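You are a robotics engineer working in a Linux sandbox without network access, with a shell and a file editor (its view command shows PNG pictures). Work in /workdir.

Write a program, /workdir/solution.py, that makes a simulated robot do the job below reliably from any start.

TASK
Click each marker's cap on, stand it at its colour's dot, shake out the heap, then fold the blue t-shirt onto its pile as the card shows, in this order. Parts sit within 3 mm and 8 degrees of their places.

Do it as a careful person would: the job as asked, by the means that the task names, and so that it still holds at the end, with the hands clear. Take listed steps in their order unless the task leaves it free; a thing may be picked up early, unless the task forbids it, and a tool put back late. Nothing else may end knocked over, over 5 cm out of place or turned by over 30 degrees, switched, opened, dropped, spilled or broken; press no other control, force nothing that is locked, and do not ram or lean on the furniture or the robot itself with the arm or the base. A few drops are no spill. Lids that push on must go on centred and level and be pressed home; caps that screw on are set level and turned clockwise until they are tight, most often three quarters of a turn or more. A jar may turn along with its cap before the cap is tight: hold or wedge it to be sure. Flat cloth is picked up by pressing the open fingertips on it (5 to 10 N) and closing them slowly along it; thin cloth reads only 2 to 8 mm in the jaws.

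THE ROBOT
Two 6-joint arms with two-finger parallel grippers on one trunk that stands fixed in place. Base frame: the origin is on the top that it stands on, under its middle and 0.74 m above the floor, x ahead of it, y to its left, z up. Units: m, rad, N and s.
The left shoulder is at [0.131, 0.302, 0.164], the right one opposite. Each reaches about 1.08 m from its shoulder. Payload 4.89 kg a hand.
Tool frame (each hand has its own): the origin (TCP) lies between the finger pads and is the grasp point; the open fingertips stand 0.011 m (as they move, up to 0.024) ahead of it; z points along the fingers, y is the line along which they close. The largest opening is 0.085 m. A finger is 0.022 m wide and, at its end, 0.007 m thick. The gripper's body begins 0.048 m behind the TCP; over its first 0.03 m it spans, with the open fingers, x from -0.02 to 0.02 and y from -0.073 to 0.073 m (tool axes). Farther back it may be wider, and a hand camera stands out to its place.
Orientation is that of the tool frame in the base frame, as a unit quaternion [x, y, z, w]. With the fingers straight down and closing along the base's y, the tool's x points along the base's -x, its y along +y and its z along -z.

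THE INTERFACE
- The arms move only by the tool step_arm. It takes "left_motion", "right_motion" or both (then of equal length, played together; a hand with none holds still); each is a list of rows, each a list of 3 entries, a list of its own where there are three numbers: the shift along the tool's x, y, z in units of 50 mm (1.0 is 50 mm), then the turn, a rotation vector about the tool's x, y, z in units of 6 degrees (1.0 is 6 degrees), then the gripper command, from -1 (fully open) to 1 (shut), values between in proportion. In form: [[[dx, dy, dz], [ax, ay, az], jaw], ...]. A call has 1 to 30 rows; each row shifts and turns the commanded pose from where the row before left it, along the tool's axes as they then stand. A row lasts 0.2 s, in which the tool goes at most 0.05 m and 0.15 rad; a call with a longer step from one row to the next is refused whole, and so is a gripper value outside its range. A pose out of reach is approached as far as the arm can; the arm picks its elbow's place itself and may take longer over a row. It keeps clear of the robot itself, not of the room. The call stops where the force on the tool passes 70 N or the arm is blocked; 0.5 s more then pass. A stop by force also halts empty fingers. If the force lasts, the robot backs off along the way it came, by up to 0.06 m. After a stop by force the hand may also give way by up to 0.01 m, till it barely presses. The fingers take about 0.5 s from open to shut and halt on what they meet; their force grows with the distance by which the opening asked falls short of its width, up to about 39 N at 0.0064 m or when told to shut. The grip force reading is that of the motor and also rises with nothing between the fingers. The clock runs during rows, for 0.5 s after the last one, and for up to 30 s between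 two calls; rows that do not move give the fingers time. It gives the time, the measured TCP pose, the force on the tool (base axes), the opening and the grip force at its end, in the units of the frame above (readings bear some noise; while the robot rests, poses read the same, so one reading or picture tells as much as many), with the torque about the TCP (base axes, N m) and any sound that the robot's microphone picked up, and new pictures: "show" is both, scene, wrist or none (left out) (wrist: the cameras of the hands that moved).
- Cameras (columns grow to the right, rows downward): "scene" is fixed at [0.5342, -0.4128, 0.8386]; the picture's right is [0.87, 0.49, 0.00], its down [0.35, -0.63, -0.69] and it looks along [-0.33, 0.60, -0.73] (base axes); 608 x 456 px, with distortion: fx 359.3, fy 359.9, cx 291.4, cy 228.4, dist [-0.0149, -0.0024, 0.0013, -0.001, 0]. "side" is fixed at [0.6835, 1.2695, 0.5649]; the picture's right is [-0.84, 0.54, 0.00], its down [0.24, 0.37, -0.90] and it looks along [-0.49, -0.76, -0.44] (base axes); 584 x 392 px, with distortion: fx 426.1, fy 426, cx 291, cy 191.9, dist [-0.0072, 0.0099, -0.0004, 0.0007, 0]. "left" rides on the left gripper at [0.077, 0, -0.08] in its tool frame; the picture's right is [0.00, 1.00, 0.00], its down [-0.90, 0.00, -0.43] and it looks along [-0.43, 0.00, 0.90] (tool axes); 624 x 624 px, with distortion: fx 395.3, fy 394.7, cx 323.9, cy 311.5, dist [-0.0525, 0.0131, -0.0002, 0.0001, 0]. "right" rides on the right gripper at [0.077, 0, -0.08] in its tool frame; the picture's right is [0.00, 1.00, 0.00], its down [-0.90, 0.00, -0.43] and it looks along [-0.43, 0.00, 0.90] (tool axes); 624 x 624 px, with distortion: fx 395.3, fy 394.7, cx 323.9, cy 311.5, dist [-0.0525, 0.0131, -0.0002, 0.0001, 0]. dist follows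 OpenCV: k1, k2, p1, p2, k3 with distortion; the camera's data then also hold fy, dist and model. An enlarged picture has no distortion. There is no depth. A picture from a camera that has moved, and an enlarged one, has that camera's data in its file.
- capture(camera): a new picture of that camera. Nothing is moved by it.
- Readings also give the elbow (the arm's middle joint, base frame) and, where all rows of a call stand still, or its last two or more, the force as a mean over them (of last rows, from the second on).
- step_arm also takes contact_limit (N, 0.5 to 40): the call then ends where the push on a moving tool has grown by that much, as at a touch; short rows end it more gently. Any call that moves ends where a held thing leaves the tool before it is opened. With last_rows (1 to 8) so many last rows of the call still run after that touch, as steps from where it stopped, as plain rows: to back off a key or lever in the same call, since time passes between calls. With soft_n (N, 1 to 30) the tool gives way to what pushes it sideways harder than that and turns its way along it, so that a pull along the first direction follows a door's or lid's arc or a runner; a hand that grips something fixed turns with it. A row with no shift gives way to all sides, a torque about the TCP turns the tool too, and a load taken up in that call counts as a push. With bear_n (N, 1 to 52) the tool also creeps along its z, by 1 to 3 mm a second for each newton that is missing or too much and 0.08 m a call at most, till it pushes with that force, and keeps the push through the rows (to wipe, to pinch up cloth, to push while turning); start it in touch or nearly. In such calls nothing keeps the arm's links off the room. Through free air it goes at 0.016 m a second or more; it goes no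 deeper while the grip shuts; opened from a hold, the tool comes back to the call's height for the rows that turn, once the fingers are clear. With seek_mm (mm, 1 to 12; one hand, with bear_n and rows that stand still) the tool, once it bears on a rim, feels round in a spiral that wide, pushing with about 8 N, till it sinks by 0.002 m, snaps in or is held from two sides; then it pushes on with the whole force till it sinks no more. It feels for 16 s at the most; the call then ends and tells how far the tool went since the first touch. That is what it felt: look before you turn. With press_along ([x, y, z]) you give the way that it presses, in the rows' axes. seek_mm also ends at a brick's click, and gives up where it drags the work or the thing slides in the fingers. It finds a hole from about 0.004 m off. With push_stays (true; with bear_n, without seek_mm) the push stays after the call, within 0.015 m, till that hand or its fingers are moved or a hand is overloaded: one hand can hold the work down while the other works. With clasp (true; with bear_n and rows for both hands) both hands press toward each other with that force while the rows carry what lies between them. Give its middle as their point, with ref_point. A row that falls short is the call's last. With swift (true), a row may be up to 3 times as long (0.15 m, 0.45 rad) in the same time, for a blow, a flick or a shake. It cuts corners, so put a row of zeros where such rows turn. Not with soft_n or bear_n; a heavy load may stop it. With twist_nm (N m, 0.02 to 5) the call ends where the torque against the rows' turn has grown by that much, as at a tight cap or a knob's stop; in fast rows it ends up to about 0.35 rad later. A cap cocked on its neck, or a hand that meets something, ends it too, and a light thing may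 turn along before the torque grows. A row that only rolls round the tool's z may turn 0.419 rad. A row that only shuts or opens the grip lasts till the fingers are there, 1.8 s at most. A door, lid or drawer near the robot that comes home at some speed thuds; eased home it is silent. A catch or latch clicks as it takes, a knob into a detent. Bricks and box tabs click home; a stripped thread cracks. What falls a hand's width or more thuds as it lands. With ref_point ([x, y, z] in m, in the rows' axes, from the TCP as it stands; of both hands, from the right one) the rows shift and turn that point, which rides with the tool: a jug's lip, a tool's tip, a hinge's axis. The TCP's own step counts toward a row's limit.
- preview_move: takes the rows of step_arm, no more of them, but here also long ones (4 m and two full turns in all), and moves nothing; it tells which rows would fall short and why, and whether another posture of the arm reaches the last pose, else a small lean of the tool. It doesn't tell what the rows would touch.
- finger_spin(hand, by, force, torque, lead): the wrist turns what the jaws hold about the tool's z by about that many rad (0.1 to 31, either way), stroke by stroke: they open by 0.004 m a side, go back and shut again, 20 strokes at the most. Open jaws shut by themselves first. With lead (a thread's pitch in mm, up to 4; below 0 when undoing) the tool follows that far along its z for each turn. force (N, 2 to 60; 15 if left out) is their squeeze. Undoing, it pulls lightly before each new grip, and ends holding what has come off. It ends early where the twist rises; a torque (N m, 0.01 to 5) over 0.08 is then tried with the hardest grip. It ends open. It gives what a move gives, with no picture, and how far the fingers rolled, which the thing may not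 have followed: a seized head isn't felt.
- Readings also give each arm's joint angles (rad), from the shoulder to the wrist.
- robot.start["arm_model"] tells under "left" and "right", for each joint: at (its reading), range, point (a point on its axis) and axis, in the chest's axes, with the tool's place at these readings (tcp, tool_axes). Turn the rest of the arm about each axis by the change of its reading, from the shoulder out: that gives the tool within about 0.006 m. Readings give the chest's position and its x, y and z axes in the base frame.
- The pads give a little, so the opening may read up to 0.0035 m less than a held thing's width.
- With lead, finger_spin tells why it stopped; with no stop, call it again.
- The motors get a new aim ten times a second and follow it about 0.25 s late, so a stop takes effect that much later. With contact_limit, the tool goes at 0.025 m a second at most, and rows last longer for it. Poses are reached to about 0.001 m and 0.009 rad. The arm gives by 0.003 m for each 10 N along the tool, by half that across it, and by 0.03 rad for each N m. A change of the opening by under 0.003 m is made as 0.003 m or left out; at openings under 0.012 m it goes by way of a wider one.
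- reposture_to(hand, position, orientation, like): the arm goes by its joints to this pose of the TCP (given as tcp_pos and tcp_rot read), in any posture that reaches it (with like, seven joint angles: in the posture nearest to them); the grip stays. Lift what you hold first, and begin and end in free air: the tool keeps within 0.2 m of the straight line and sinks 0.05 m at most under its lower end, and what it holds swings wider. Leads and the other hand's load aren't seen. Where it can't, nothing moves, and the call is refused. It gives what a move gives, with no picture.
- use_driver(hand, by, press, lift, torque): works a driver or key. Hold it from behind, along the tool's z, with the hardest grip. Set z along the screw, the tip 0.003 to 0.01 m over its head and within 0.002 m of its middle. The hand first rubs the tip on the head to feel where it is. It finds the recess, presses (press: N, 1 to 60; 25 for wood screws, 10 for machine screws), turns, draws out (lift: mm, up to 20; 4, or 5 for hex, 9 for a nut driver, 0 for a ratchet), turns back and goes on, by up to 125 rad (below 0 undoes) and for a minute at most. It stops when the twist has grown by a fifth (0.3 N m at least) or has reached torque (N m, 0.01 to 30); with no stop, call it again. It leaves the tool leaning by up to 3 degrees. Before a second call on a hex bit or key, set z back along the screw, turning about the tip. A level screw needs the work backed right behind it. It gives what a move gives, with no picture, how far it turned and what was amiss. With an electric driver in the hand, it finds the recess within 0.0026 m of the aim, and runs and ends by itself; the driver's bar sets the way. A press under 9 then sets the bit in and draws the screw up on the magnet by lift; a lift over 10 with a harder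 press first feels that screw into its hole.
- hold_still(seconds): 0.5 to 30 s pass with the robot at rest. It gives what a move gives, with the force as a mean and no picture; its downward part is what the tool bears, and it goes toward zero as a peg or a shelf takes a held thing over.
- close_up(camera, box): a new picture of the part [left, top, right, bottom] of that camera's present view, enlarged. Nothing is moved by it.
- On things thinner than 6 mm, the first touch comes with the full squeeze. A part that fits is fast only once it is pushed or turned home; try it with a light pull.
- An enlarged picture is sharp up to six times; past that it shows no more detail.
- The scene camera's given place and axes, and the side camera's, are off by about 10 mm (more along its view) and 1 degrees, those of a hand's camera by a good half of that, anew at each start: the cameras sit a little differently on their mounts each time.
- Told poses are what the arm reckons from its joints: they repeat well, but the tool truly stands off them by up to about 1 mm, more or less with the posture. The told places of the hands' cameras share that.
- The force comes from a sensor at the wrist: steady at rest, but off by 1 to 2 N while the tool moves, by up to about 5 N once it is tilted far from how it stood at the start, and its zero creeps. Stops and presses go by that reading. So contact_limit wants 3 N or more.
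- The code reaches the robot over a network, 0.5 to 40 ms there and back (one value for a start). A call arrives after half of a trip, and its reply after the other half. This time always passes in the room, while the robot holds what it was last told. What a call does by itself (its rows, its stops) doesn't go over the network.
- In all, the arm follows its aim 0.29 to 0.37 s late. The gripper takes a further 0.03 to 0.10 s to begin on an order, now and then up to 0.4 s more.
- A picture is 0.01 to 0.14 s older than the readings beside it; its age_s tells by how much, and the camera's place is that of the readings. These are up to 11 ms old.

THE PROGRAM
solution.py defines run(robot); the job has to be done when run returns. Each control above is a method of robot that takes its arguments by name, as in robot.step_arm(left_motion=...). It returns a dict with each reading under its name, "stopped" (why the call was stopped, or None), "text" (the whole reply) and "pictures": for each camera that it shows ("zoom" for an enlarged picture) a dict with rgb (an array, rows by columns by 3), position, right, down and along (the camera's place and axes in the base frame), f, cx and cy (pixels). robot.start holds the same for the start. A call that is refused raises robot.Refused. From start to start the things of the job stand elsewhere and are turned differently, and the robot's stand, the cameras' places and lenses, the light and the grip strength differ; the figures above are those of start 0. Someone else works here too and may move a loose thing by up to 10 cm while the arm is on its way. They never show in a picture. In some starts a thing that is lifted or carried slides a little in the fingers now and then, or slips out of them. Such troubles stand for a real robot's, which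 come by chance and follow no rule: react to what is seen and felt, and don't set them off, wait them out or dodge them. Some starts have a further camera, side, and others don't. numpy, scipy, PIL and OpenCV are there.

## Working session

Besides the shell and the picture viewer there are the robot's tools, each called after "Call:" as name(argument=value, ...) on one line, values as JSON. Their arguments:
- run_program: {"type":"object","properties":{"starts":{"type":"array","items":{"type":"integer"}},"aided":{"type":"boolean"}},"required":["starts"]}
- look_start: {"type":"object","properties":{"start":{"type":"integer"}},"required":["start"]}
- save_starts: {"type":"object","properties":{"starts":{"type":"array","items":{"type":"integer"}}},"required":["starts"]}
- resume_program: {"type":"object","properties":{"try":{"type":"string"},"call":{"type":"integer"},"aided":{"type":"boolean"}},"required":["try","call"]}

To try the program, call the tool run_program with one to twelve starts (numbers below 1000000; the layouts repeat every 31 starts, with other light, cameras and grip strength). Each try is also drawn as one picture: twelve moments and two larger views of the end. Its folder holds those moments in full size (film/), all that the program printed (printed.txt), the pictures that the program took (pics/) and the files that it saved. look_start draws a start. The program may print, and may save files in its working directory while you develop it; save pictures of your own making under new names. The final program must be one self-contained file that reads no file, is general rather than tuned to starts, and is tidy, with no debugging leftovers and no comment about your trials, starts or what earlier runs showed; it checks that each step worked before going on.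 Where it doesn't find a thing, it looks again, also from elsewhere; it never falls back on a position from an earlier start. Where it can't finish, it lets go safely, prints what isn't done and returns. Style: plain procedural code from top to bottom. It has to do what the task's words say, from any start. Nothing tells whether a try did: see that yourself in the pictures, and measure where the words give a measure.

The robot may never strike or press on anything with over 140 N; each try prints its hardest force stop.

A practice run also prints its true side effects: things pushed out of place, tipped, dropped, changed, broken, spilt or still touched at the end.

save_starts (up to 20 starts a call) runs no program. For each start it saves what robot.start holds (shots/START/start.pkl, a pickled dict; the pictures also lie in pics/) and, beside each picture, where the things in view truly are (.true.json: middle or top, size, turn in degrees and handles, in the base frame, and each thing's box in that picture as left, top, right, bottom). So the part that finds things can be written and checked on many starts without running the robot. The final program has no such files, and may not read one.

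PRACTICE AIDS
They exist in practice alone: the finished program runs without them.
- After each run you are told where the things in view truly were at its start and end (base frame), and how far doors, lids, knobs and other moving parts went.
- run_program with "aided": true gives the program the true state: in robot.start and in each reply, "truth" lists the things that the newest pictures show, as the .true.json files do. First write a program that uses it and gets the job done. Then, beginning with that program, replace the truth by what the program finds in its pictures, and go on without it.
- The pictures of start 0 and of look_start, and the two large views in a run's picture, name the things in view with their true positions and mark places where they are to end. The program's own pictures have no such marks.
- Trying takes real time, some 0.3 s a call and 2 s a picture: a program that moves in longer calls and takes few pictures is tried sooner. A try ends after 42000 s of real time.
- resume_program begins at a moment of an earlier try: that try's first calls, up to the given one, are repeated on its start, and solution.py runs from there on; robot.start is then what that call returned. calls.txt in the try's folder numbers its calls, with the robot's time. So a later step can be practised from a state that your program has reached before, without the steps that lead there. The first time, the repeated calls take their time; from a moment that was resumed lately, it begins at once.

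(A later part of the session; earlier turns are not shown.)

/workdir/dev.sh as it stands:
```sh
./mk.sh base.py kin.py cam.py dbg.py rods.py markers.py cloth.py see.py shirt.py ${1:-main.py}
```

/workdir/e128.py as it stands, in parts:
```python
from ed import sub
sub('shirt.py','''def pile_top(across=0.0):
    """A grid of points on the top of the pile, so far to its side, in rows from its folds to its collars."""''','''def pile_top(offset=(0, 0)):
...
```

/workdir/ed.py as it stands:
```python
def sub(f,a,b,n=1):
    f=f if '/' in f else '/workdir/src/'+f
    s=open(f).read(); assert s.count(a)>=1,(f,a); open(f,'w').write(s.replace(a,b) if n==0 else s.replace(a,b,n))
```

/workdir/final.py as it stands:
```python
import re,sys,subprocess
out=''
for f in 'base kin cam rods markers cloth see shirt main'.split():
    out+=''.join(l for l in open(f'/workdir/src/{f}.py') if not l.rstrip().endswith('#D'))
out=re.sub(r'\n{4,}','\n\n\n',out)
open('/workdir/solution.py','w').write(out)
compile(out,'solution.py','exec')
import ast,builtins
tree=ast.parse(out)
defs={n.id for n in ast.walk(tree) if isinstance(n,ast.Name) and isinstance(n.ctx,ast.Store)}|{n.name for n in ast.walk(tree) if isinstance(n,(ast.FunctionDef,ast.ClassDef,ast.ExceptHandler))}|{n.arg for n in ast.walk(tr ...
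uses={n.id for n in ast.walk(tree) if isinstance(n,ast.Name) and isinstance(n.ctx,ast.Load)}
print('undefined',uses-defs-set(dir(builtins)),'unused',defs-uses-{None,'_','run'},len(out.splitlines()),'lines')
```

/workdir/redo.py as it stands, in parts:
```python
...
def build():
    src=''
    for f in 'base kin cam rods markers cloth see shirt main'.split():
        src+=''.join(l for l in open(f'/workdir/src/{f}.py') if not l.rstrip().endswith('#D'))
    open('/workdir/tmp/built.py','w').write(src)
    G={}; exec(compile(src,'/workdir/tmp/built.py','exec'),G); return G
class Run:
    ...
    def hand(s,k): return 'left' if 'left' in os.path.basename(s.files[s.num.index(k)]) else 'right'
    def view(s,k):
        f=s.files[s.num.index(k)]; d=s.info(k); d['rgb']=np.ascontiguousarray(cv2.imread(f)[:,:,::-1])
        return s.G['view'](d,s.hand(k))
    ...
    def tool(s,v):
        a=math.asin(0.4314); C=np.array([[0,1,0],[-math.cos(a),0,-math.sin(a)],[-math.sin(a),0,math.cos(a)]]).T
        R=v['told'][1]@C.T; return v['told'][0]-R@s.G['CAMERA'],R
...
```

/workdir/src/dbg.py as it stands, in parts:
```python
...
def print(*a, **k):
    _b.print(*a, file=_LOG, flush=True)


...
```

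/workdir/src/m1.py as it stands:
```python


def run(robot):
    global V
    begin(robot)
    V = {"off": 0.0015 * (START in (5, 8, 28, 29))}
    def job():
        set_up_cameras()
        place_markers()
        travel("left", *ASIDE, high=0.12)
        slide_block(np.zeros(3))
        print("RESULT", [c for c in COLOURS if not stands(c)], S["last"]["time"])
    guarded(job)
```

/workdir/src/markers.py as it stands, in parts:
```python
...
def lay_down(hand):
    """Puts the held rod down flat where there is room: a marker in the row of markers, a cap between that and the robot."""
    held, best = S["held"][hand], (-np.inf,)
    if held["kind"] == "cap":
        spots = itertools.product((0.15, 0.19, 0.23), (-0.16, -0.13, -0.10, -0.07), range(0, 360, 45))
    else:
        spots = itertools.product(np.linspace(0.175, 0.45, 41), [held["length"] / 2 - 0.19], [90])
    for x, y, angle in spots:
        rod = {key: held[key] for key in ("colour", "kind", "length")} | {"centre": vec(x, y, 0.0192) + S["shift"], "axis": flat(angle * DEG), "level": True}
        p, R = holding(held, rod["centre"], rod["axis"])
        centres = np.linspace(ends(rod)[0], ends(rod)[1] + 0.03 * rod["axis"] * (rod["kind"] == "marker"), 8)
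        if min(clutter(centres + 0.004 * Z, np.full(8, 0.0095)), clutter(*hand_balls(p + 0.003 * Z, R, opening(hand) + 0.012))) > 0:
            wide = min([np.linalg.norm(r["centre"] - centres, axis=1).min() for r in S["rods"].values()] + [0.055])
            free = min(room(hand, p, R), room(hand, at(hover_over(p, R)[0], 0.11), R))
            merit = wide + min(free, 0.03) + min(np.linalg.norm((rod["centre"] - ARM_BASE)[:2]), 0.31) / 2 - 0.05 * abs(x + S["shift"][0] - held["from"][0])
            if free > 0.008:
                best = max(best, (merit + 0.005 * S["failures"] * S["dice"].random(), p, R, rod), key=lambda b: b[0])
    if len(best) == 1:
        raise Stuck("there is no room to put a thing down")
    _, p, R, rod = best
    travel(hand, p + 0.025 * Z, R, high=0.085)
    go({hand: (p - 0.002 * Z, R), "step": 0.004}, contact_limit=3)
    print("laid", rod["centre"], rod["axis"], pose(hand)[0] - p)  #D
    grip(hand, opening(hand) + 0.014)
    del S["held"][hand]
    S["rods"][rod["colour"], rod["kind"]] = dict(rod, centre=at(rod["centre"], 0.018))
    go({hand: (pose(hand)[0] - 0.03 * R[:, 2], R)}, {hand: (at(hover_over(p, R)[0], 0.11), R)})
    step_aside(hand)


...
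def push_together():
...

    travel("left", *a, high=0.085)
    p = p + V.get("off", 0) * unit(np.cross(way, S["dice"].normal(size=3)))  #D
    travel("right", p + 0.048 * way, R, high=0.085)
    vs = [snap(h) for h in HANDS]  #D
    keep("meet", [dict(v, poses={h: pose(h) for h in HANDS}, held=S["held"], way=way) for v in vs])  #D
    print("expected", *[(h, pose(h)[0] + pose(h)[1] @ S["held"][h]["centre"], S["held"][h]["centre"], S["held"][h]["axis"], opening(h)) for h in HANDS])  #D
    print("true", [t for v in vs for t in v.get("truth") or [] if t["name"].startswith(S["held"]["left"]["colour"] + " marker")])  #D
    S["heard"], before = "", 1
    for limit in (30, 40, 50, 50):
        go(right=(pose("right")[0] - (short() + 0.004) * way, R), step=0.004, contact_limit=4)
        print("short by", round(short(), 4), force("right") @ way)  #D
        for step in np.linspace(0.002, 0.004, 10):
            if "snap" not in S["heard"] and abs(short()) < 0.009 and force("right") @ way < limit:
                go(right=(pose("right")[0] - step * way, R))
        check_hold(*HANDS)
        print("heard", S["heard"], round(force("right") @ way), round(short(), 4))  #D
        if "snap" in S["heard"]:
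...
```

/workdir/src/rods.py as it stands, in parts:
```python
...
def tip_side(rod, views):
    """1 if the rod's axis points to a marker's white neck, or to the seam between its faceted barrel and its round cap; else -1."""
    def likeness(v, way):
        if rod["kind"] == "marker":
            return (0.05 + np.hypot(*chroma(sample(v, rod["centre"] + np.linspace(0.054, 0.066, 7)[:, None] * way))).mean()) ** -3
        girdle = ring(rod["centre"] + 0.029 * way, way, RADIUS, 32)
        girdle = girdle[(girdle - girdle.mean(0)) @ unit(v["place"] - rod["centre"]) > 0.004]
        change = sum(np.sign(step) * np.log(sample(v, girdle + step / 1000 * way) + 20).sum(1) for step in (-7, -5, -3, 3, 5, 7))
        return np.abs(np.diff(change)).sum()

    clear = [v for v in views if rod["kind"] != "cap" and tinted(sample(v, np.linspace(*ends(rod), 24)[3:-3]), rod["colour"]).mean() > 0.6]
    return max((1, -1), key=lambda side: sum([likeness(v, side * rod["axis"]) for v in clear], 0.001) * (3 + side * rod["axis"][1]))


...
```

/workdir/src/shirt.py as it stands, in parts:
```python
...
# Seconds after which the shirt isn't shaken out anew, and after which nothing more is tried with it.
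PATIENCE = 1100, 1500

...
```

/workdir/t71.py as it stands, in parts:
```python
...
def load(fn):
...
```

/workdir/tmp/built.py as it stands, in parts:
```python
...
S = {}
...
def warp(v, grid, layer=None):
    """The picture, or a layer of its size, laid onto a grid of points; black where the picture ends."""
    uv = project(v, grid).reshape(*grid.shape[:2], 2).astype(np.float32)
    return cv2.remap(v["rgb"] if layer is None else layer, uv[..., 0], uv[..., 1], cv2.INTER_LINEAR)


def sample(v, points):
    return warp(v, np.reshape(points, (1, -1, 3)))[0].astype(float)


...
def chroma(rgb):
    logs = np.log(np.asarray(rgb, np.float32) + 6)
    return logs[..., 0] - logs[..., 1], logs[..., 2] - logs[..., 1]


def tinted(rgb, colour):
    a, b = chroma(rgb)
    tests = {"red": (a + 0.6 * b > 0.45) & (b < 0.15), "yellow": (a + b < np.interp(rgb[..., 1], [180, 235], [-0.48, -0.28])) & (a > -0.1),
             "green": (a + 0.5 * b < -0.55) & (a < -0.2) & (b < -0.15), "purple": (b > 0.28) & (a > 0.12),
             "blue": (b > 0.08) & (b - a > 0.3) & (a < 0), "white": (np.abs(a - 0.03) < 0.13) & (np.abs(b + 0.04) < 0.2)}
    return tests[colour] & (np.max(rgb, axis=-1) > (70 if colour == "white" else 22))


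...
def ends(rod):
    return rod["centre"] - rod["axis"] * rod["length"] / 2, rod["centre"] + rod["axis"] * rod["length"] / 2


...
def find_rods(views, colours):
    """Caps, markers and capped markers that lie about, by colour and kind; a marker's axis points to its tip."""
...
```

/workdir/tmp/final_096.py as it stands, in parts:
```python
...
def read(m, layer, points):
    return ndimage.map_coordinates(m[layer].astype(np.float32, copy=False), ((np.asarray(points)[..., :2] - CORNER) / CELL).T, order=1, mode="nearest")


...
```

```bash
cd /workdir && cat > t130.py <<'EOF'
from redo import *
np.set_printoptions(precision=4,suppress=True,linewidth=200)
ims=[]
for name,surveys,lefts in [('096_start455',[(29,31,34,36),(144,147,149,151)],(51,96,168)),('097_start455',[None],None)]:
    r=Run(name); G=r.G; S=G['S']; print(name,S['mount'],S['shift'], r.num)
    for sv in surveys:
        sv=sv or [k for k in r.num if k>=28][:4]
        for k,rod in G['find_rods']([r.view(k) for k in sv],['red','yellow']).items(): print('  ',k,rod['centre'],rod['axis'],rod['miss'])
    for k in r.num:
        if k>37 and (r.hand(k)=='left' or k in(40,46,85,91,159,164)):
            p,R=r.tool(r.view(k)); print(k,r.hand(k),p,R[:,0],R[:,2])
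EOF
python t130.py; python - <<'EOF'
import cv2,numpy as np,glob
d='/workdir/runs/096_start455/'
fs=sorted(glob.glob(d+'film/*'))
ims=[cv2.imread(f) for f in fs]
a=np.hstack([cv2.resize(ims[k][230:320,150:270],None,fx=6,fy=6,interpolation=cv2.INTER_CUBIC) for k in (7,10)])
cv2.imwrite('/workdir/tmp/b.png',a)
EOF
```

```text
096_start455 {'left': array([ 0.0025,  0.0001, -0.005 , -0.0026,  0.0053,  0.0117]), 'right': array([ 0.0025,  0.0039,  0.0089, -0.0127, -0.0059,  0.0089])} [-0.0007 -0.1004  0.    ] [0, 0, 0, 0, 3, 6, 8, 10, 13, 17, 19, 21, 24, 29, 31, 34, 36, 40, 46, 51, 85, 91, 96, 144, 147, 149, 151, 153, 155, 159, 164, 168, 236, 238]
   ('red', 'cap') [ 0.1907 -0.2125  0.018 ] [0.5895 0.8078 0.    ] 0.00034252721769441216
   ('red', 'marker') [ 0.3396 -0.2376  0.017 ] [-0.0015  1.      0.    ] 0.0005974611308687431
   ('yellow', 'marker') [ 0.4498 -0.2375  0.017 ] [0.0001 1.     0.    ] 0.0007067473663499055
   ('yellow', 'cap') [ 0.1    -0.1131  0.018 ] [0.9736 0.2283 0.    ] 0.00055849513689584
   ('red', 'capped') [ 0.3391 -0.2201  0.018 ] [-0.0085  1.      0.    ] 0.0005438361756707755
   ('yellow', 'cap') [ 0.2294 -0.1732  0.018 ] [0.001 1.    0.   ] 0.00040066936128264246
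   ('yellow', 'marker') [ 0.4482 -0.2405  0.017 ] [ 0.0113 -0.9999 -0.    ] 0.0008296851421063683
40 right [ 0.2046 -0.2022  0.1093] [-0.5573 -0.7899  0.2558] [-0.1986 -0.1723 -0.9648]
46 right [ 0.2046 -0.2021  0.1101] [-0.556  -0.7914  0.254 ] [-0.2057 -0.1651 -0.9646]
51 left [ 0.3374 -0.2538  0.1085] [0.0006 1.     0.0057] [-0.0062  0.0057 -1.    ]
85 right [ 0.0829 -0.1174  0.1105] [0.9428 0.2136 0.2559] [ 0.2439  0.0815 -0.9664]
91 right [ 0.0836 -0.1169  0.1104] [0.9426 0.2134 0.2567] [ 0.2437  0.0857 -0.9661]
96 left [ 0.4468 -0.2539  0.1085] [0.0035 1.     0.0041] [-0.0014  0.0041 -1.    ]
159 right [ 0.2311 -0.1719  0.1091] [-0.0038 -1.      0.0078] [ 0.0027 -0.0079 -1.    ]
164 right [ 0.23   -0.1728  0.1104] [-0.0022 -1.      0.0006] [-0.0017 -0.0006 -1.    ]
168 left [ 0.4464 -0.2204  0.1106] [-0.0115  0.9999  0.0018] [-0.0057  0.0017 -1.    ]
097_start455 {'left': array([ 0.0017,  0.0009, -0.0048,  0.0002,  0.009 ,  0.0115]), 'right': array([ 0.0027,  0.004 ,  0.0091, -0.0132, -0.0063,  0.0074])} [-0.0003 -0.1005  0.    ] [0, 0, 0, 0, 3, 6, 8, 10, 13, 17, 19, 21, 24, 29, 31, 34, 36, 40, 46, 51, 60, 61, 85, 91, 97, 105, 106, 128]
   ('red', 'cap') [ 0.1912 -0.2126  0.018 ] [0.5851 0.811  0.    ] 0.0004119051859755368
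   ('red', 'marker') [ 0.3402 -0.2376  0.017 ] [-0.001  1.     0.   ] 0.0005214398947137332
   ('yellow', 'marker') [ 0.4502 -0.2373  0.017 ] [-0.0018  1.      0.    ] 0.000656374598650534
   ('yellow', 'cap') [ 0.1002 -0.1133  0.018 ] [0.9748 0.223  0.    ] 0.0005401848800133329
40 right [ 0.2055 -0.2019  0.1099] [-0.553  -0.7939  0.2528] [-0.1987 -0.169  -0.9654]
46 right [ 0.2055 -0.2025  0.1102] [-0.5531 -0.7936  0.2535] [-0.1991 -0.1695 -0.9652]
51 left [ 0.3393 -0.2545  0.115 ] [-0.0053  1.     -0.0023] [ 0.0022 -0.0023 -1.    ]
60 left [ 0.2751 -0.2311  0.0981] [ 0.8643  0.503  -0.0063] [ 0.354  -0.6171 -0.7028]
85 right [ 0.0832 -0.1183  0.1111] [0.9441 0.2094 0.2544] [ 0.24    0.092  -0.9664]
91 right [ 0.0831 -0.1174  0.1109] [0.9446 0.2033 0.2579] [ 0.246   0.0822 -0.9658]
97 left [ 0.4524 -0.2529  0.1124] [-0.0038  1.     -0.0014] [-0.0033 -0.0014 -1.    ]
105 left [ 0.2751 -0.2322  0.0977] [ 0.865   0.5018 -0.001 ] [ 0.3542 -0.612  -0.7072]
```

View /workdir/tmp/b.png

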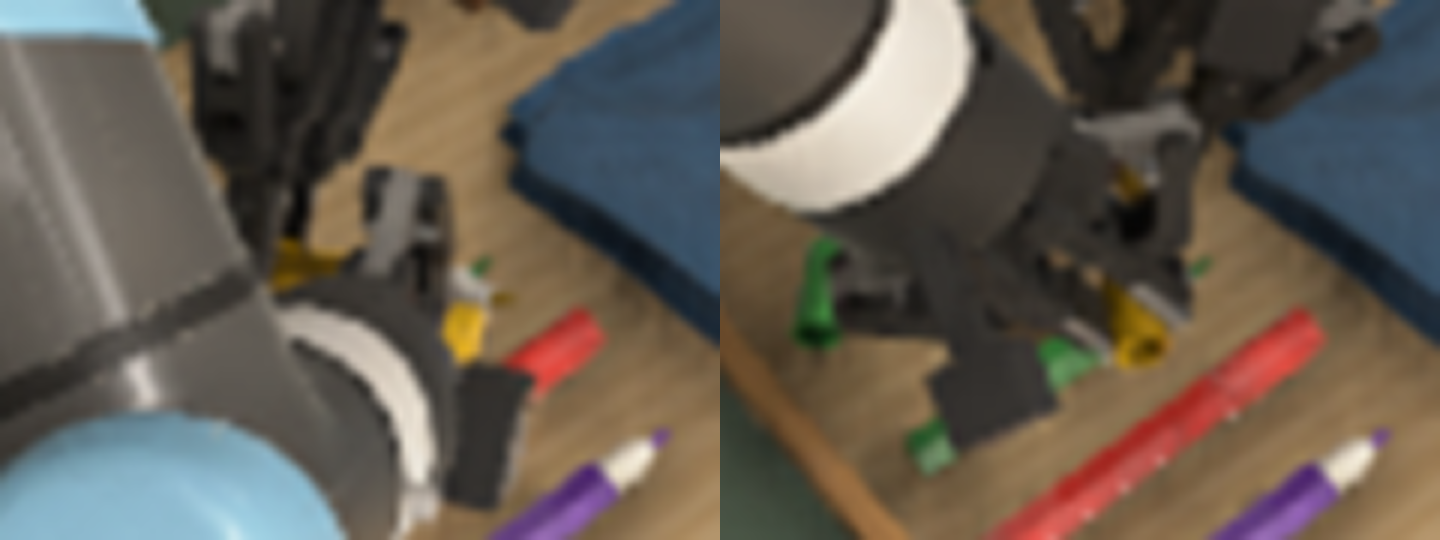

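```bash
cd /workdir && cat > t131.py <<'EOF'
from redo import *
np.set_printoptions(precision=3,suppress=True,linewidth=200)
r=Run('096_start455'); G=r.G; S=G['S']; globals().update({k:v for k,v in G.items() if k[0]!='_'})
views=[r.view(k) for k in (144,147,149,151)]
rod=find_rods(views,['yellow'])['yellow','marker']; ims=[]
for v in views:
    print(tinted(sample(v, np.linspace(*ends(rod), 24)[3:-3]), 'yellow').mean())
    for way in (Y,-Y):
        s=sample(v, rod["centre"] + np.linspace(0.054, 0.066, 7)[:, None] * way); print('  ',way,s.mean(0),np.hypot(*chroma(s)).mean())
    g=rod['centre']+np.linspace(0.1,-0.1,500)[:,None,None]*Y+np.linspace(-0.04,0.04,200)[:,None]*X
    ims.append(warp(v,g)[:,:,::-1])
cv2.imwrite('tmp/a.png',np.hstack(ims))
EOF
python t131.py
```

```text
1.0
   [0. 1. 0.] [249.143 235.714 213.143] 0.11213077
   [-0. -1. -0.] [124.857  95.571  62.143] 0.4798936
1.0
   [0. 1. 0.] [153.143 136.    115.857] 0.19085126
   [-0. -1. -0.] [141.429 114.429  84.143] 0.36212856
1.0
   [0. 1. 0.] [239.    222.857 199.286] 0.12858169
   [-0. -1. -0.] [125.857  93.     44.286] 0.70983666
0.8888888888888888
   [0. 1. 0.] [36.286 32.429 25.714] 0.21662417
   [-0. -1. -0.] [0. 0. 0.] 0.0
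```

View /workdir/tmp/a.png

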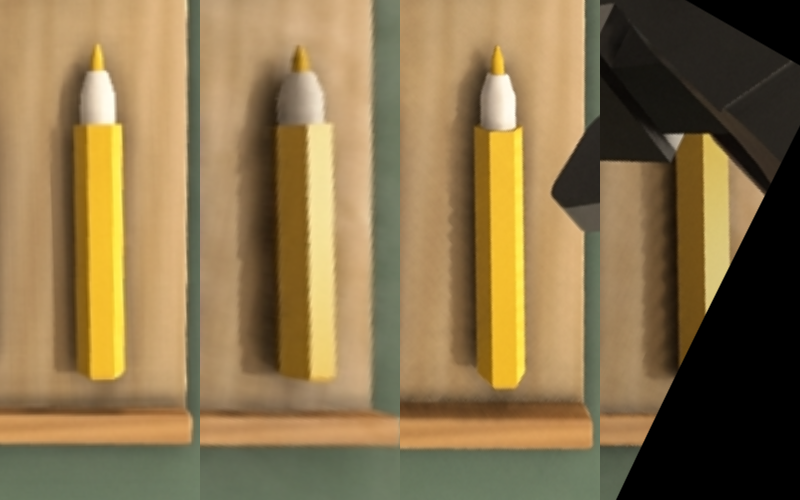

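```bash
cd /workdir && cp src/rods.py src/rods_v3.py && cat > e132.py <<'EOF'
from ed import sub
sub('rods.py','''            return (0.05 + np.hypot(*chroma(sample(v, rod["centre"] + np.linspace(0.054, 0.066, 7)[:, None] * way))).mean()) ** -3
''','''            neck = sample(v, rod["centre"] + np.linspace(0.054, 0.066, 7)[:, None] * way)
            return (neck.max(1) > 70).mean() / (0.1 + np.hypot(*chroma(neck)).mean()) ** 3
''')
sub('rods.py','''    clear = [v for v in views if rod["kind"] != "cap" and tinted(sample(v, np.linspace(*ends(rod), 24)[3:-3]), rod["colour"]).mean() > 0.6]
''','''    barrels = [sample(v, np.linspace(*ends(rod), 24)[3:-3]) for v in views]
    clear = [v for v, barrel in zip(views, barrels) if rod["kind"] != "cap" and barrel.any(1).all() and tinted(barrel, rod["colour"]).mean() > 0.6]
''')
sub('markers.py','''    S["heard"], before = "", 1
''','''    S["heard"], before = "", 0.028
''')
sub('markers.py','''[held["length"] / 2 - 0.19], [90])
''','''[held["length"] / 2 - 0.19], [90])
        spots = [*spots, *itertools.product(np.linspace(0.175, 0.45, 41), [-0.11], [270])]
''')
sub('markers.py','''            if free > 0.008:
                best = max(best, (merit + 0.005''','''            merit -= held["kind"] != "cap" and angle != 90
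            if free > 0.008:
                best = max(best, (merit + 0.005''')
EOF
grep -q "before = \"\", 0.028" src/markers.py || python e132.py
cat > t133.py <<'EOF'
from redo import *
import pickle,time
G=build(); O={}; exec(open('tmp/final_096.py').read(),O)
t=time.time(); n=d=0
for log in sorted(glob.glob('runs/07[1-9]_*/log.txt')+glob.glob('runs/08[0-9]_*/log.txt')+glob.glob('runs/09[0-9]_*/log.txt'))[::-1]:
    if time.time()-t>40: break
    blocks=open(log).read().split('\nsurvey ')[1:]; fs=sorted(glob.glob(os.path.dirname(log)+'/v*_survey.pkl'))
    for f,b in zip(fs,blocks):
        views=pickle.load(open(f,'rb'))['views']
        for c,k,ce,ax in re.findall(r"\n   \('(\w+)', '(marker|capped)'\) \[([^\]]*)\] \[([^\]]*)\]",b):
            rod=dict(colour=c,kind=k,length=G['LENGTHS'][k],centre=np.array(ce.split(),float),axis=np.array(ax.split(),float))
            a,o=G['tip_side'](rod,views),O['tip_side'](rod,views); n+=1
            if a!=o: d+=1; print(f,c,k,rod['axis'],a,o)
print(n,'rods,',d,'differ')
r=Run('096_start455',G); print({k:v['axis'].round(2) for k,v in G['find_rods']([r.view(k) for k in (144,147,149,151)],['yellow','red']).items()})
EOF
./dev.sh m1.py; (timeout 100 python t133.py & timeout 100 python drym.py 21 2>&1 | grep -E "laid|RESULT|Setback|Error|Trace|!!" | tail -12; wait)
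for d in runs/094_start* runs/096_start*; do echo -n "$(basename $d) $(tail -1 $d/calls.txt | cut -d' ' -f2); "; done
```

```text
runs/079_start137/v01_survey.pkl yellow marker [0.002 1.    0.   ] 1 -1
runs/077_start77/v09_survey.pkl purple marker [ 0.221 -0.975 -0.   ] -1 1
runs/077_start77/v22_survey.pkl purple marker [-0.054 -0.999 -0.   ] -1 1
runs/077_start77/v24_survey.pkl purple marker [-0.054 -0.999 -0.   ] -1 1
842 rods, 4 differ
{('yellow', 'cap'): array([0., 1., 0.]), ('yellow', 'marker'): array([-0.01,  1.  ,  0.  ]), ('red', 'capped'): array([-0.01,  1.  ,  0.  ])}
!! start 21
laid [ 0.292 -0.219  0.019] [0. 1. 0.] [ 0.     0.    -0.002]
laid [ 0.34  -0.219  0.019] [0. 1. 0.] [ 0.     0.    -0.002]
laid [ 0.45  -0.219  0.019] [0. 1. 0.] [ 0.     0.    -0.002]
laid [ 0.23  -0.17   0.019] [-0.707  0.707  0.   ] [ 0.    -0.    -0.002]
laid [ 0.395 -0.219  0.019] [0. 1. 0.] [ 0.     0.    -0.002]
RESULT [] 321.7
!! time 321.7 21
094_start434 820.6; 094_start435 660.1; 094_start436 948.6; 094_start437 958.0; 094_start438 1548.3; 094_start439 1102.3; 094_start440 810.7; 094_start441 744.0; 094_start442 854.6; 094_start443 1364.4; 094_start444 1754.3; 094_start445 795.3; 096_start451 811.0; 096_start452 762.9; 096_start453 785.7; 096_start454 716.4; 096_start455 490.2; 096_start456 982.6; 096_start457 937.0; 096_start458 778.9; 096_start459 786.9; 096_start460 1222.1; 096_start461 830.4; 096_start462 1162.5; 
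```

```bash
cd /workdir && cat > t134.py <<'EOF'
from redo import *
import pickle
G=build(); globals().update({k:v for k,v in G.items() if k[0]!='_'}); ims=[]
log='runs/077_start77/log.txt'
for f,b in zip(sorted(glob.glob('runs/077_start77/v*_survey.pkl')),open(log).read().split('\nsurvey ')[1:]):
    if any(k in f for k in('v09','v22')):
        ce=np.array(re.search(r"\('purple', 'marker'\) \[([^\]]*)\]",b)[1].split(),float)
        for v in pickle.load(open(f,'rb'))['views'][:3]:
            ims.append(warp(v,ce+np.linspace(0.1,-0.1,300)[:,None,None]*Y+np.linspace(-0.04,0.04,120)[:,None]*X)[:,:,::-1])
cv2.imwrite('tmp/a.png',np.hstack(ims))
EOF
python t134.py; python - <<'EOF'
import sys; sys.path.insert(0,'/workdir')
from ed import sub
sub('shirt.py','PATIENCE = 1100, 1500','PATIENCE = 520, 720')
sub('markers.py','''        spots = itertools.product(np.linspace(0.175, 0.45, 41), [held["length"] / 2 - 0.19], [90])
        spots = [*spots, *itertools.product(np.linspace(0.175, 0.45, 41), [-0.11], [270])]
''','''        spots = [(x, y, angle) for x in np.linspace(0.175, 0.45, 41) for y, angle in [(held["length"] / 2 - 0.19, 90), (-0.11, 270)]]
''')
sub('markers.py','''a marker in the row of markers, a cap between that and the robot."""''','''a marker in the row of markers, best with its tip as theirs, a cap between that and the robot."""''')
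EOF
python final.py && cp solution.py tmp/final_098.py && diff tmp/final_096.py solution.py
```

```text
undefined set() unused set() 1925 lines
548c548,549
<             return (0.05 + np.hypot(*chroma(sample(v, rod["centre"] + np.linspace(0.054, 0.066, 7)[:, None] * way))).mean()) ** -3
---
>             neck = sample(v, rod["centre"] + np.linspace(0.054, 0.066, 7)[:, None] * way)
>             return (neck.max(1) > 70).mean() / (0.1 + np.hypot(*chroma(neck)).mean()) ** 3
554c555,556
<     clear = [v for v in views if rod["kind"] != "cap" and tinted(sample(v, np.linspace(*ends(rod), 24)[3:-3]), rod["colour"]).mean() > 0.6]
---
>     barrels = [sample(v, np.linspace(*ends(rod), 24)[3:-3]) for v in views]
>     clear = [v for v, barrel in zip(views, barrels) if rod["kind"] != "cap" and barrel.any(1).all() and tinted(barrel, rod["colour"]).mean() > 0.6]
796c798
<     """Puts the held rod down flat where there is room: a marker in the row of markers, a cap between that and the robot."""
---
>     """Puts the held rod down flat where there is room: a marker in the row of markers, best with its tip as theirs, a cap between that and the robot."""
801c803
<         spots = itertools.product(np.linspace(0.175, 0.45, 41), [held["length"] / 2 - 0.19], [90])
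---
>         spots = [(x, y, angle) for x in np.linspace(0.175, 0.45, 41) for y, angle in [(held["length"] / 2 - 0.19, 90), (-0.11, 270)]]
809a812
>             merit -= held["kind"] != "cap" and angle != 90
916c919
<     S["heard"], before = "", 1
---
>     S["heard"], before = "", 0.028
1397c1400
< PATIENCE = 1100, 1500
---
> PATIENCE = 520, 720
```

View /workdir/tmp/a.png

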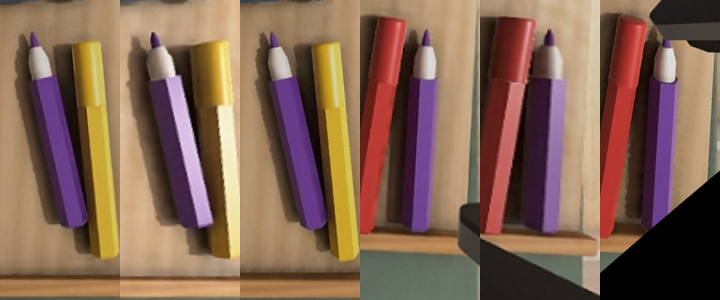

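Call:
run_program(starts=[463,464,465,466,467,468,469,470,471,472], aided=false)

```text
start 463: the program ran to its end; ended at 815 s after 387 calls; force stops 0; side effects: none; picture: runs/098_start463/film.png
truly, at the start (base frame, m): red marker middle [0.34, -0.171, 0.017], turned 105.0 degrees; yellow marker middle [0.45, -0.171, 0.017], turned 105.0 degrees; green marker middle [0.285, -0.171, 0.017], turned 105.0 degrees; purple marker middle [0.395, -0.171, 0.017], turned 105.0 degrees; red marker cap middle [0.21, -0.132, 0.03], turned -90.0 degrees; yellow marker cap middle [0.147, -0.161, 0.019], turned -10.0 degrees; green marker cap middle [0.245, -0.192, 0.019], turned -134.0 degrees; purple marker cap middle [0.167, -0.244, 0.019], turned 10.0 degrees; blue t-shirt middle [0.07, 0.912, -0.005], its own corners (two of the hem, then the upper outer ends) [[0.069, 0.832, -0.038], [0.048, 0.907, -0.039], [0.168, 0.933, -0.039], [0.0, 0.849, -0.037]], the middle of its top edge [0.119, 1.007, -0.038], 17% lying open; folded blue t-shirt middle [0.35, 0.031, 0.04], turned 91.0 degrees; folded blue t-shirt middle [0.342, 0.026, 0.019], turned 89.0 degrees; class board middle [0.285, -0.052, 0.011], turned 90.0 degrees
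truly, at the end (base frame, m): red marker middle [0.118, -0.002, 0.083], turned -30.0 degrees; yellow marker middle [0.118, 0.038, 0.083], turned -31.0 degrees; green marker middle [0.118, 0.078, 0.083], turned -30.0 degrees; purple marker middle [0.118, 0.117, 0.083], turned -1.0 degrees; red marker cap middle [0.118, -0.002, 0.138], turned 15.0 degrees; yellow marker cap middle [0.118, 0.038, 0.138], turned 75.0 degrees; green marker cap middle [0.118, 0.078, 0.138], turned 60.0 degrees; purple marker cap middle [0.118, 0.117, 0.138], turned 105.0 degrees; blue t-shirt middle [0.358, 0.029, 0.064], its own corners (two of the hem, then the upper outer ends) [[0.244, 0.01, 0.063], [0.274, 0.071, 0.064], [0.348, -0.024, 0.067], [0.301, 0.037, 0.055]], the middle of its top edge [0.24, 0.015, 0.066], 25% lying open; rag middle [0.099, 1.114, -0.015], its own corners [[0.035, 1.091, -0.032], [0.098, 1.032, -0.021], [0.045, 1.075, 0.019], [0.112, 1.226, -0.039]], 21% lying open; class board middle [0.285, -0.052, 0.011], turned 90.0 degrees; folded blue t-shirt middle [0.351, 0.026, 0.04], turned 92.0 degrees

start 464: the program ran to its end; ended at 805 s after 373 calls; force stops 0; side effects: none; picture: runs/098_start464/film.png
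truly, at the start (base frame, m): red marker middle [0.34, -0.121, 0.017], turned 105.0 degrees; yellow marker middle [0.45, -0.121, 0.017], turned 105.0 degrees; green marker middle [0.285, -0.121, 0.017], turned 105.0 degrees; purple marker middle [0.395, -0.121, 0.017], turned 105.0 degrees; red marker cap middle [0.246, -0.086, 0.019], turned 171.0 degrees; yellow marker cap middle [0.13, -0.084, 0.019], turned -106.0 degrees; green marker cap middle [0.228, -0.181, 0.019], turned 95.0 degrees; purple marker cap middle [0.19, -0.188, 0.019], turned -13.0 degrees; blue t-shirt middle [0.057, 0.948, -0.005], its own corners (two of the hem, then the upper outer ends) [[0.049, 0.868, -0.038], [0.034, 0.945, -0.039], [0.157, 0.96, -0.039], [-0.018, 0.891, -0.037]], the middle of its top edge [0.113, 1.038, -0.038], 17% lying open; folded blue t-shirt middle [0.35, 0.081, 0.04], turned 91.0 degrees; folded blue t-shirt middle [0.342, 0.076, 0.019], turned 89.0 degrees; class board middle [0.285, -0.002, 0.011], turned 90.0 degrees; marker block middle [0.127, 0.108, 0.029], turned 90.0 degrees
truly, at the end (base frame, m): red marker middle [0.119, 0.047, 0.083], turned -30.0 degrees; yellow marker middle [0.118, 0.087, 0.083], turned -32.0 degrees; green marker middle [0.118, 0.129, 0.083], turned -30.0 degrees; purple marker middle [0.117, 0.168, 0.083], turned -1.0 degrees; red marker cap middle [0.119, 0.047, 0.138], turned 61.0 degrees; yellow marker cap middle [0.118, 0.087, 0.138], turned 74.0 degrees; green marker cap middle [0.118, 0.129, 0.138], turned 45.0 degrees; purple marker cap middle [0.117, 0.168, 0.138], turned 106.0 degrees; blue t-shirt middle [0.36, 0.076, 0.063], its own corners (two of the hem, then the upper outer ends) [[0.264, 0.042, 0.06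], [0.27, 0.121, 0.06], [0.331, 0.037, 0.071], [0.312, 0.099, 0.058]], the middle of its top edge [0.242, 0.073, 0.054], 27% lying open

start 465: the program ran to its end; ended at 729 s after 343 calls; force stops 0; side effects: none; picture: runs/098_start465/film.png
truly, at the start (base frame, m): red marker middle [0.34, -0.121, 0.017], turned 105.0 degrees; yellow marker middle [0.45, -0.121, 0.017], turned 105.0 degrees; green marker middle [0.285, -0.121, 0.017], turned 105.0 degrees; purple marker middle [0.395, -0.121, 0.017], turned 105.0 degrees; red marker cap middle [0.172, -0.002, 0.019], turned 171.0 degrees; yellow marker cap middle [0.1, -0.115, 0.019], turned -92.0 degrees; green marker cap middle [0.25, -0.17, 0.019], turned -82.0 degrees; purple marker cap middle [0.097, -0.161, 0.019], turned 22.0 degrees; blue t-shirt middle [0.051, 0.949, -0.005], its own corners (two of the hem, then the upper outer ends) [[0.031, 0.87, -0.038], [0.028, 0.948, -0.039], [0.151, 0.946, -0.039], [-0.032, 0.903, -0.037]], the middle of its top edge [0.12, 1.029, -0.038], 17% lying open; folded blue t-shirt middle [0.35, 0.081, 0.04], turned 91.0 degrees; folded blue t-shirt middle [0.342, 0.076, 0.019], turned 89.0 degrees; class board middle [0.285, -0.002, 0.011], turned 90.0 degrees; marker block middle [0.127, 0.108, 0.029], turned 90.0 degrees
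truly, at the end (base frame, m): red marker middle [0.118, 0.047, 0.083], turned -30.0 degrees; yellow marker middle [0.118, 0.088, 0.083], turned -30.0 degrees; green marker middle [0.118, 0.127, 0.083], turned -56.0 degrees; purple marker middle [0.118, 0.168, 0.083], turned 0.0 degrees; red marker cap middle [0.118, 0.047, 0.138], turned 75.0 degrees; yellow marker cap middle [0.118, 0.088, 0.138], turned 75.0 degrees; green marker cap middle [0.118, 0.127, 0.138], turned 40.0 degrees; purple marker cap middle [0.118, 0.168, 0.138], turned 74.0 degrees; blue t-shirt middle [0.363, 0.077, 0.063], its own corners (two of the hem, then the upper outer ends) [[0.263, 0.035, 0.065], [0.299, 0.134, 0.062], [0.33, 0.026, 0.072], [0.315, 0.098, 0.061]], the middle of its top edge [0.246, 0.072, 0.056], 26% lying open

start 466: the program ran to its end; ended at 858 s after 419 calls; force stops 0; side effects: none; picture: runs/098_start466/film.png
truly, at the start (base frame, m): red marker middle [0.34, -0.121, 0.017], turned 104.0 degrees; yellow marker middle [0.45, -0.121, 0.017], turned 104.0 degrees; green marker middle [0.285, -0.121, 0.017], turned 104.0 degrees; purple marker middle [0.395, -0.121, 0.017], turned 104.0 degrees; red marker cap middle [0.175, -0.004, 0.018], turned 82.0 degrees; yellow marker cap middle [0.137, -0.036, 0.018], turned -166.0 degrees; green marker cap middle [0.228, -0.165, 0.019], turned 161.0 degrees; purple marker cap middle [0.03, -0.103, 0.01], turned -60.0 degrees; blue t-shirt middle [0.052, 0.956, -0.005], its own corners (two of the hem, then the upper outer ends) [[0.037, 0.877, -0.038], [0.029, 0.954, -0.039], [0.152, 0.96, -0.039], [-0.028, 0.905, -0.037]], the middle of its top edge [0.116, 1.041, -0.038], 17%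 lying open; folded blue t-shirt middle [0.35, 0.081, 0.04], turned 91.0 degrees; folded blue t-shirt middle [0.342, 0.076, 0.019], turned 89.0 degrees; class board middle [0.285, -0.002, 0.011], turned 90.0 degrees
truly, at the end (base frame, m): red marker middle [0.118, 0.047, 0.083], turned -33.0 degrees; yellow marker middle [0.119, 0.088, 0.083], turned -26.0 degrees; green marker middle [0.118, 0.128, 0.083], turned -27.0 degrees; purple marker middle [0.117, 0.167, 0.083], turned -5.0 degrees; red marker cap middle [0.118, 0.047, 0.138], turned 45.0 degrees; yellow marker cap middle [0.119, 0.088, 0.138], turned 74.0 degrees; green marker cap middle [0.118, 0.128, 0.138], turned 43.0 degrees; purple marker cap middle [0.117, 0.167, 0.138], turned -104.0 degrees; blue t-shirt middle [0.363, 0.072, 0.065], its own corners (two of the hem, then the upper outer ends) [[0.26, 0.035, 0.058], [0.311, 0.139, 0.058], [0.334, 0.02, 0.066], [0.33, 0.11, 0.053]], the middle of its top edge [0.229, 0.059, 0.051], 27% lying open

start 467: the program ran to its end; ended at 784 s after 380 calls; force stops 0; side effects: none; picture: runs/098_start467/film.png
truly, at the start (base frame, m): red marker middle [0.39, -0.071, 0.017], turned 105.0 degrees; yellow marker middle [0.5, -0.071, 0.017], turned 105.0 degrees; green marker middle [0.335, -0.071, 0.017], turned 105.0 degrees; purple marker middle [0.445, -0.071, 0.017], turned 105.0 degrees; red marker cap middle [0.225, 0.04, 0.019], turned -49.0 degrees; yellow marker cap middle [0.143, 0.018, 0.019], turned 164.0 degrees; green marker cap middle [0.289, -0.096, 0.019], turned 138.0 degrees; purple marker cap middle [0.189, -0.084, 0.019], turned 59.0 degrees; blue t-shirt middle [0.11, 1.012, -0.005],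 its own corners (two of the hem, then the upper outer ends) [[0.102, 0.932, -0.038], [0.088, 1.009, -0.039], [0.21, 1.023, -0.039], [0.034, 0.956, -0.037]], the middle of its top edge [0.168, 1.102, -0.038], 17% lying open; folded blue t-shirt middle [0.4, 0.131, 0.04], turned 91.0 degrees; folded blue t-shirt middle [0.392, 0.126, 0.019], turned 89.0 degrees; class board middle [0.335, 0.048, 0.011], turned 90.0 degrees; marker block middle [0.177, 0.158, 0.029], turned 90.0 degrees
truly, at the end (base frame, m): red marker middle [0.168, 0.099, 0.083], turned -27.0 degrees; yellow marker middle [0.169, 0.14, 0.083], turned -27.0 degrees; green marker middle [0.169, 0.179, 0.083], turned -30.0 degrees; purple marker middle [0.169, 0.219, 0.083], turned -1.0 degrees; red marker cap middle [0.168, 0.099, 0.138], turned 74.0 degrees; yellow marker cap middle [0.169, 0.14, 0.138], turned -137.0 degrees; green marker cap middle [0.169, 0.179, 0.138], turned 70.0 degrees; purple marker cap middle [0.169, 0.219, 0.138], turned 136.0 degrees; blue t-shirt middle [0.411, 0.127, 0.065], its own corners (two of the hem, then the upper outer ends) [[0.332, 0.111, 0.06], [0.346, 0.173, 0.062], [0.375, 0.068, 0.07], [0.378, 0.178, 0.068]], the middle of its top edge [0.291, 0.115, 0.052], 27% lying open
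Setback: a cap or marker isn't in the fingers.

start 468: the program ran to its end; ended at 870 s after 413 calls; force stops 0; side effects: none; picture: runs/098_start468/film.png
truly, at the start (base frame, m): red marker middle [0.39, -0.071, 0.017], turned 105.0 degrees; yellow marker middle [0.5, -0.071, 0.017], turned 105.0 degrees; green marker middle [0.335, -0.071, 0.017], turned 105.0 degrees; purple marker middle [0.445, -0.071, 0.017], turned 105.0 degrees; red marker cap middle [0.29, -0.063, 0.019], turned -131.0 degrees; yellow marker cap middle [0.179, 0.037, 0.019], turned 109.0 degrees; green marker cap middle [0.26, -0.102, 0.03], turned -90.0 degrees; purple marker cap middle [0.242, -0.14, 0.019], turned -8.0 degrees; blue t-shirt middle [0.071, 1.006, -0.005], its own corners (two of the hem, then the upper outer ends) [[0.058, 0.926, -0.038], [0.048, 1.004, -0.039], [0.171, 1.011, -0.039], [-0.008, 0.954, -0.037]], the middle of its top edge [0.133, 1.092, -0.038], 17% lying open; folded blue t-shirt middle [0.4, 0.131, 0.04], turned 91.0 degrees; folded blue t-shirt middle [0.392, 0.126, 0.019], turned 89.0 degrees; class board middle [0.335, 0.048, 0.011], turned 90.0 degrees; marker block middle [0.177, 0.158, 0.029], turned 90.0 degrees
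truly, at the end (base frame, m): red marker middle [0.17, 0.098, 0.083], turned -29.0 degrees; yellow marker middle [0.17, 0.139, 0.083], turned -31.0 degrees; green marker middle [0.169, 0.179, 0.083], turned -30.0 degrees; purple marker middle [0.169, 0.219, 0.083], turned 1.0 degrees; red marker cap middle [0.17, 0.098, 0.138], turned 62.0 degrees; yellow marker cap middle [0.17, 0.139, 0.138], turned 45.0 degrees; green marker cap middle [0.169, 0.179, 0.138], turned -46.0 degrees; purple marker cap middle [0.169, 0.219, 0.138], turned 28.0 degrees; blue t-shirt middle [0.404, 0.121, 0.063], its own corners (two of the hem, then the upper outer ends) [[0.311, 0.086, 0.06], [0.333, 0.149, 0.057], [0.365, 0.072, 0.064], [0.374, 0.178, 0.064]], the middle of its top edge [0.275, 0.117, 0.048], 28% lying open
Setback: a cap or marker isn't in the fingers.

start 469: the program ran to its end; ended at 1071 s after 497 calls; force stops 0; side effects: none; picture: runs/098_start469/film.png
truly, at the start (base frame, m): red marker middle [0.34, -0.021, 0.017], turned 105.0 degrees; yellow marker middle [0.45, -0.021, 0.017], turned 105.0 degrees; green marker middle [0.285, -0.021, 0.017], turned 105.0 degrees; purple marker middle [0.395, -0.021, 0.017], turned 105.0 degrees; red marker cap middle [0.179, -0.015, 0.019], turned -179.0 degrees; yellow marker cap middle [0.12, 0.053, 0.019], turned 173.0 degrees; green marker cap middle [0.21, -0.052, 0.03], turned -90.0 degrees; purple marker cap middle [0.109, -0.055, 0.019], turned 76.0 degrees; blue t-shirt middle [-0.03, 1.029, -0.005], its own corners (two of the hem, then the upper outer ends) [[-0.036, 0.948, -0.038], [-0.053, 1.025, -0.039], [0.069, 1.044, -0.039], [-0.104, 0.97, -0.037]], the middle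 of its top edge [0.024, 1.12, -0.038], 17% lying open; folded blue t-shirt middle [0.35, 0.181, 0.04], turned 91.0 degrees; folded blue t-shirt middle [0.342, 0.176, 0.019], turned 89.0 degrees; class board middle [0.285, 0.098, 0.011], turned 90.0 degrees
truly, at the end (base frame, m): red marker middle [0.121, 0.146, 0.083], turned -25.0 degrees; yellow marker middle [0.12, 0.187, 0.083], turned -31.0 degrees; green marker middle [0.119, 0.226, 0.083], turned -26.0 degrees; purple marker middle [0.12, 0.267, 0.083], turned -6.0 degrees; red marker cap middle [0.121, 0.146, 0.138], turned -135.0 degrees; yellow marker cap middle [0.12, 0.187, 0.138], turned -131.0 degrees; green marker cap middle [0.119, 0.226, 0.138], turned -84.0 degrees; purple marker cap middle [0.12, 0.267, 0.138], turned 46.0 degrees; blue t-shirt middle [0.366, 0.179, 0.065], its own corners (two of the hem, then the upper outer ends) [[0.274, 0.155, 0.063], [0.267, 0.282, 0.049], [0.321, 0.158, 0.07], [0.325, 0.224, 0.058]], the middle of its top edge [0.242, 0.158, 0.052], 27% lying open
Setback: the red cap doesn't click on.
Setback: a cap or marker isn't in the fingers.

start 470: the program ran to its end; ended at 862 s after 387 calls; force stops 0; side effects: none; picture: runs/098_start470/film.png
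truly, at the start (base frame, m): red marker middle [0.34, -0.121, 0.017], turned 104.0 degrees; yellow marker middle [0.45, -0.121, 0.017], turned 104.0 degrees; green marker middle [0.285, -0.121, 0.017], turned 104.0 degrees; purple marker middle [0.395, -0.121, 0.017], turned 104.0 degrees; red marker cap middle [0.214, -0.112, 0.019], turned -177.0 degrees; yellow marker cap middle [0.1, -0.055, 0.019], turned -49.0 degrees; green marker cap middle [0.235, -0.148, 0.019], turned 159.0 degrees; purple marker cap middle [0.121, -0.235, 0.01], turned -63.0 degrees; blue t-shirt middle [-0.022, 0.94, -0.005], its own corners (two of the hem, then the upper outer ends) [[-0.03, 0.86, -0.038], [-0.044, 0.937, -0.039], [0.078, 0.951, -0.039], [-0.098, 0.884, -0.037]], the middle of its top edge [0.036, 1.03, -0.038], 17% lying open; folded blue t-shirt middle [0.35, 0.081, 0.04], turned 91.0 degrees; folded blue t-shirt middle [0.342, 0.076, 0.019], turned 89.0 degrees; class board middle [0.285, -0.002, 0.011], turned 90.0 degrees; marker block middle [0.127, 0.108, 0.029], turned 90.0 degrees
truly, at the end (base frame, m): red marker middle [0.118, 0.05, 0.083], turned -30.0 degrees; yellow marker middle [0.119, 0.089, 0.083], turned -29.0 degrees; green marker middle [0.118, 0.129, 0.083], turned -30.0 degrees; purple marker middle [0.118, 0.169, 0.083], turned 8.0 degrees; red marker cap middle [0.118, 0.05, 0.138], turned 46.0 degrees; yellow marker cap middle [0.119, 0.089, 0.138], turned 75.0 degrees; green marker cap middle [0.118, 0.129, 0.138], turned 75.0 degrees; purple marker cap middle [0.118, 0.169, 0.138], turned 107.0 degrees; blue t-shirt middle [0.363, 0.071, 0.063], its own corners (two of the hem, then the upper outer ends) [[0.257, 0.026, 0.07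], [0.274, 0.135, 0.067], [0.34, 0.013, 0.065], [0.326, 0.139, 0.067]], the middle of its top edge [0.242, 0.06, 0.06], 26% lying open
Setback: the fingers met something on their way down.

start 471: the program ran to its end; ended at 970 s after 469 calls; force stops 1, the hardest at 70 N; side effects: none; picture: runs/098_start471/film.png
truly, at the start (base frame, m): red marker middle [0.34, -0.121, 0.017], turned 105.0 degrees; yellow marker middle [0.45, -0.121, 0.017], turned 105.0 degrees; green marker middle [0.285, -0.121, 0.017], turned 105.0 degrees; purple marker middle [0.395, -0.121, 0.017], turned 105.0 degrees; red marker cap middle [0.172, -0.115, 0.019], turned 69.0 degrees; yellow marker cap middle [0.103, -0.028, 0.019], turned -44.0 degrees; green marker cap middle [0.187, -0.184, 0.019], turned 46.0 degrees; purple marker cap middle [0.15, -0.177, 0.019], turned -161.0 degrees; blue t-shirt middle [0.004, 0.951, -0.005], its own corners (two of the hem, then the upper outer ends) [[0.007, 0.87, -0.038], [-0.018, 0.944, -0.039], [0.101, 0.976, -0.039], [-0.063, 0.884, -0.037]], the middle of its top edge [0.048, 1.048, -0.038], 18% lying open; folded blue t-shirt middle [0.35, 0.081, 0.04], turned 91.0 degrees; folded blue t-shirt middle [0.342, 0.076, 0.019], turned 89.0 degrees; class board middle [0.285, -0.002, 0.011], turned 90.0 degrees; marker block middle [0.127, 0.108, 0.029], turned 90.0 degrees
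truly, at the end (base frame, m): red marker middle [0.117, 0.049, 0.083], turned -18.0 degrees; yellow marker middle [0.117, 0.088, 0.083], turned -30.0 degrees; green marker middle [0.117, 0.13, 0.083], turned -29.0 degrees; purple marker middle [0.118, 0.169, 0.083], turned 62.0 degrees; red marker cap middle [0.117, 0.049, 0.138], turned 73.0 degrees; yellow marker cap middle [0.117, 0.088, 0.138], turned 75.0 degrees; green marker cap middle [0.117, 0.13, 0.138], turned 44.0 degrees; purple marker cap middle [0.118, 0.169, 0.138], turned 105.0 degrees; blue t-shirt middle [0.364, 0.077, 0.064], its own corners (two of the hem, then the upper outer ends) [[0.284, 0.052, 0.065], [0.256, 0.135, 0.061], [0.347, 0.041, 0.071], [0.329, 0.141, 0.063]], the middle of its top edge [0.248, 0.058, 0.059], 26% lying open
Setback: a move was stopped: stopped in row 1 (right hand): the force on the tool passed its limit at 70 N (the readings are from after the stop); the commanded pose is now the measured one.
Setback: the fingers met something on their way down.
Setback: the fingers met something on their way down.

start 472: the program ran to its end; ended at 1244 s after 550 calls; force stops 0; side effects: none; picture: runs/098_start472/film.png
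truly, at the start (base frame, m): red marker middle [0.34, -0.121, 0.017], turned 105.0 degrees; yellow marker middle [0.45, -0.121, 0.017], turned 105.0 degrees; green marker middle [0.285, -0.121, 0.017], turned 105.0 degrees; purple marker middle [0.395, -0.121, 0.017], turned 105.0 degrees; red marker cap middle [0.171, -0.009, 0.019], turned 131.0 degrees; yellow marker cap middle [0.152, -0.053, 0.019], turned 152.0 degrees; green marker cap middle [0.177, -0.137, 0.019], turned -172.0 degrees; purple marker cap middle [0.119, -0.176, 0.019], turned -58.0 degrees; blue t-shirt middle [0.072, 0.946, -0.005], its own corners (two of the hem, then the upper outer ends) [[0.066, 0.865, -0.038], [0.049, 0.942, -0.039], [0.171, 0.96, -0.039], [-0.002, 0.887, -0.037]], the middle of its top edge [0.126, 1.037, -0.038], 17% lying open; folded blue t-shirt middle [0.35, 0.081, 0.04], turned 91.0 degrees; folded blue t-shirt middle [0.342, 0.076, 0.019], turned 89.0 degrees; class board middle [0.285, -0.002, 0.011], turned 90.0 degrees; marker block middle [0.127, 0.108, 0.029], turned 90.0 degrees
truly, at the end (base frame, m): red marker middle [0.119, 0.048, 0.083], turned -31.0 degrees; yellow marker middle [0.119, 0.089, 0.083], turned -21.0 degrees; green marker middle [0.118, 0.129, 0.083], turned -30.0 degrees; purple marker middle [0.117, 0.169, 0.083], turned -3.0 degrees; red marker cap middle [0.119, 0.048, 0.138], turned -33.0 degrees; yellow marker cap middle [0.119, 0.089, 0.138], turned 53.0 degrees; green marker cap middle [0.118, 0.129, 0.138], turned 35.0 degrees; purple marker cap middle [0.117, 0.169, 0.138], turned 76.0 degrees; blue t-shirt middle [0.368, 0.077, 0.064], its own corners (two of the hem, then the upper outer ends) [[0.275, 0.032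, 0.062], [0.322, 0.123, 0.058], [0.345, 0.037, 0.069], [0.326, 0.125, 0.067]], the middle of its top edge [0.231, 0.075, 0.052], 28% lying open
Setback: a move was stopped: stopped in row 28 (right hand): the held thing left the tool; the commanded pose is now the measured one.
Setback: a cap or marker isn't in the fingers.
Setback: a move was stopped: stopped in row 9 (right hand): the held thing left the tool; the commanded pose is now the measured one.
Setback: there is no room to look.
Setback: there is no room to look.
```

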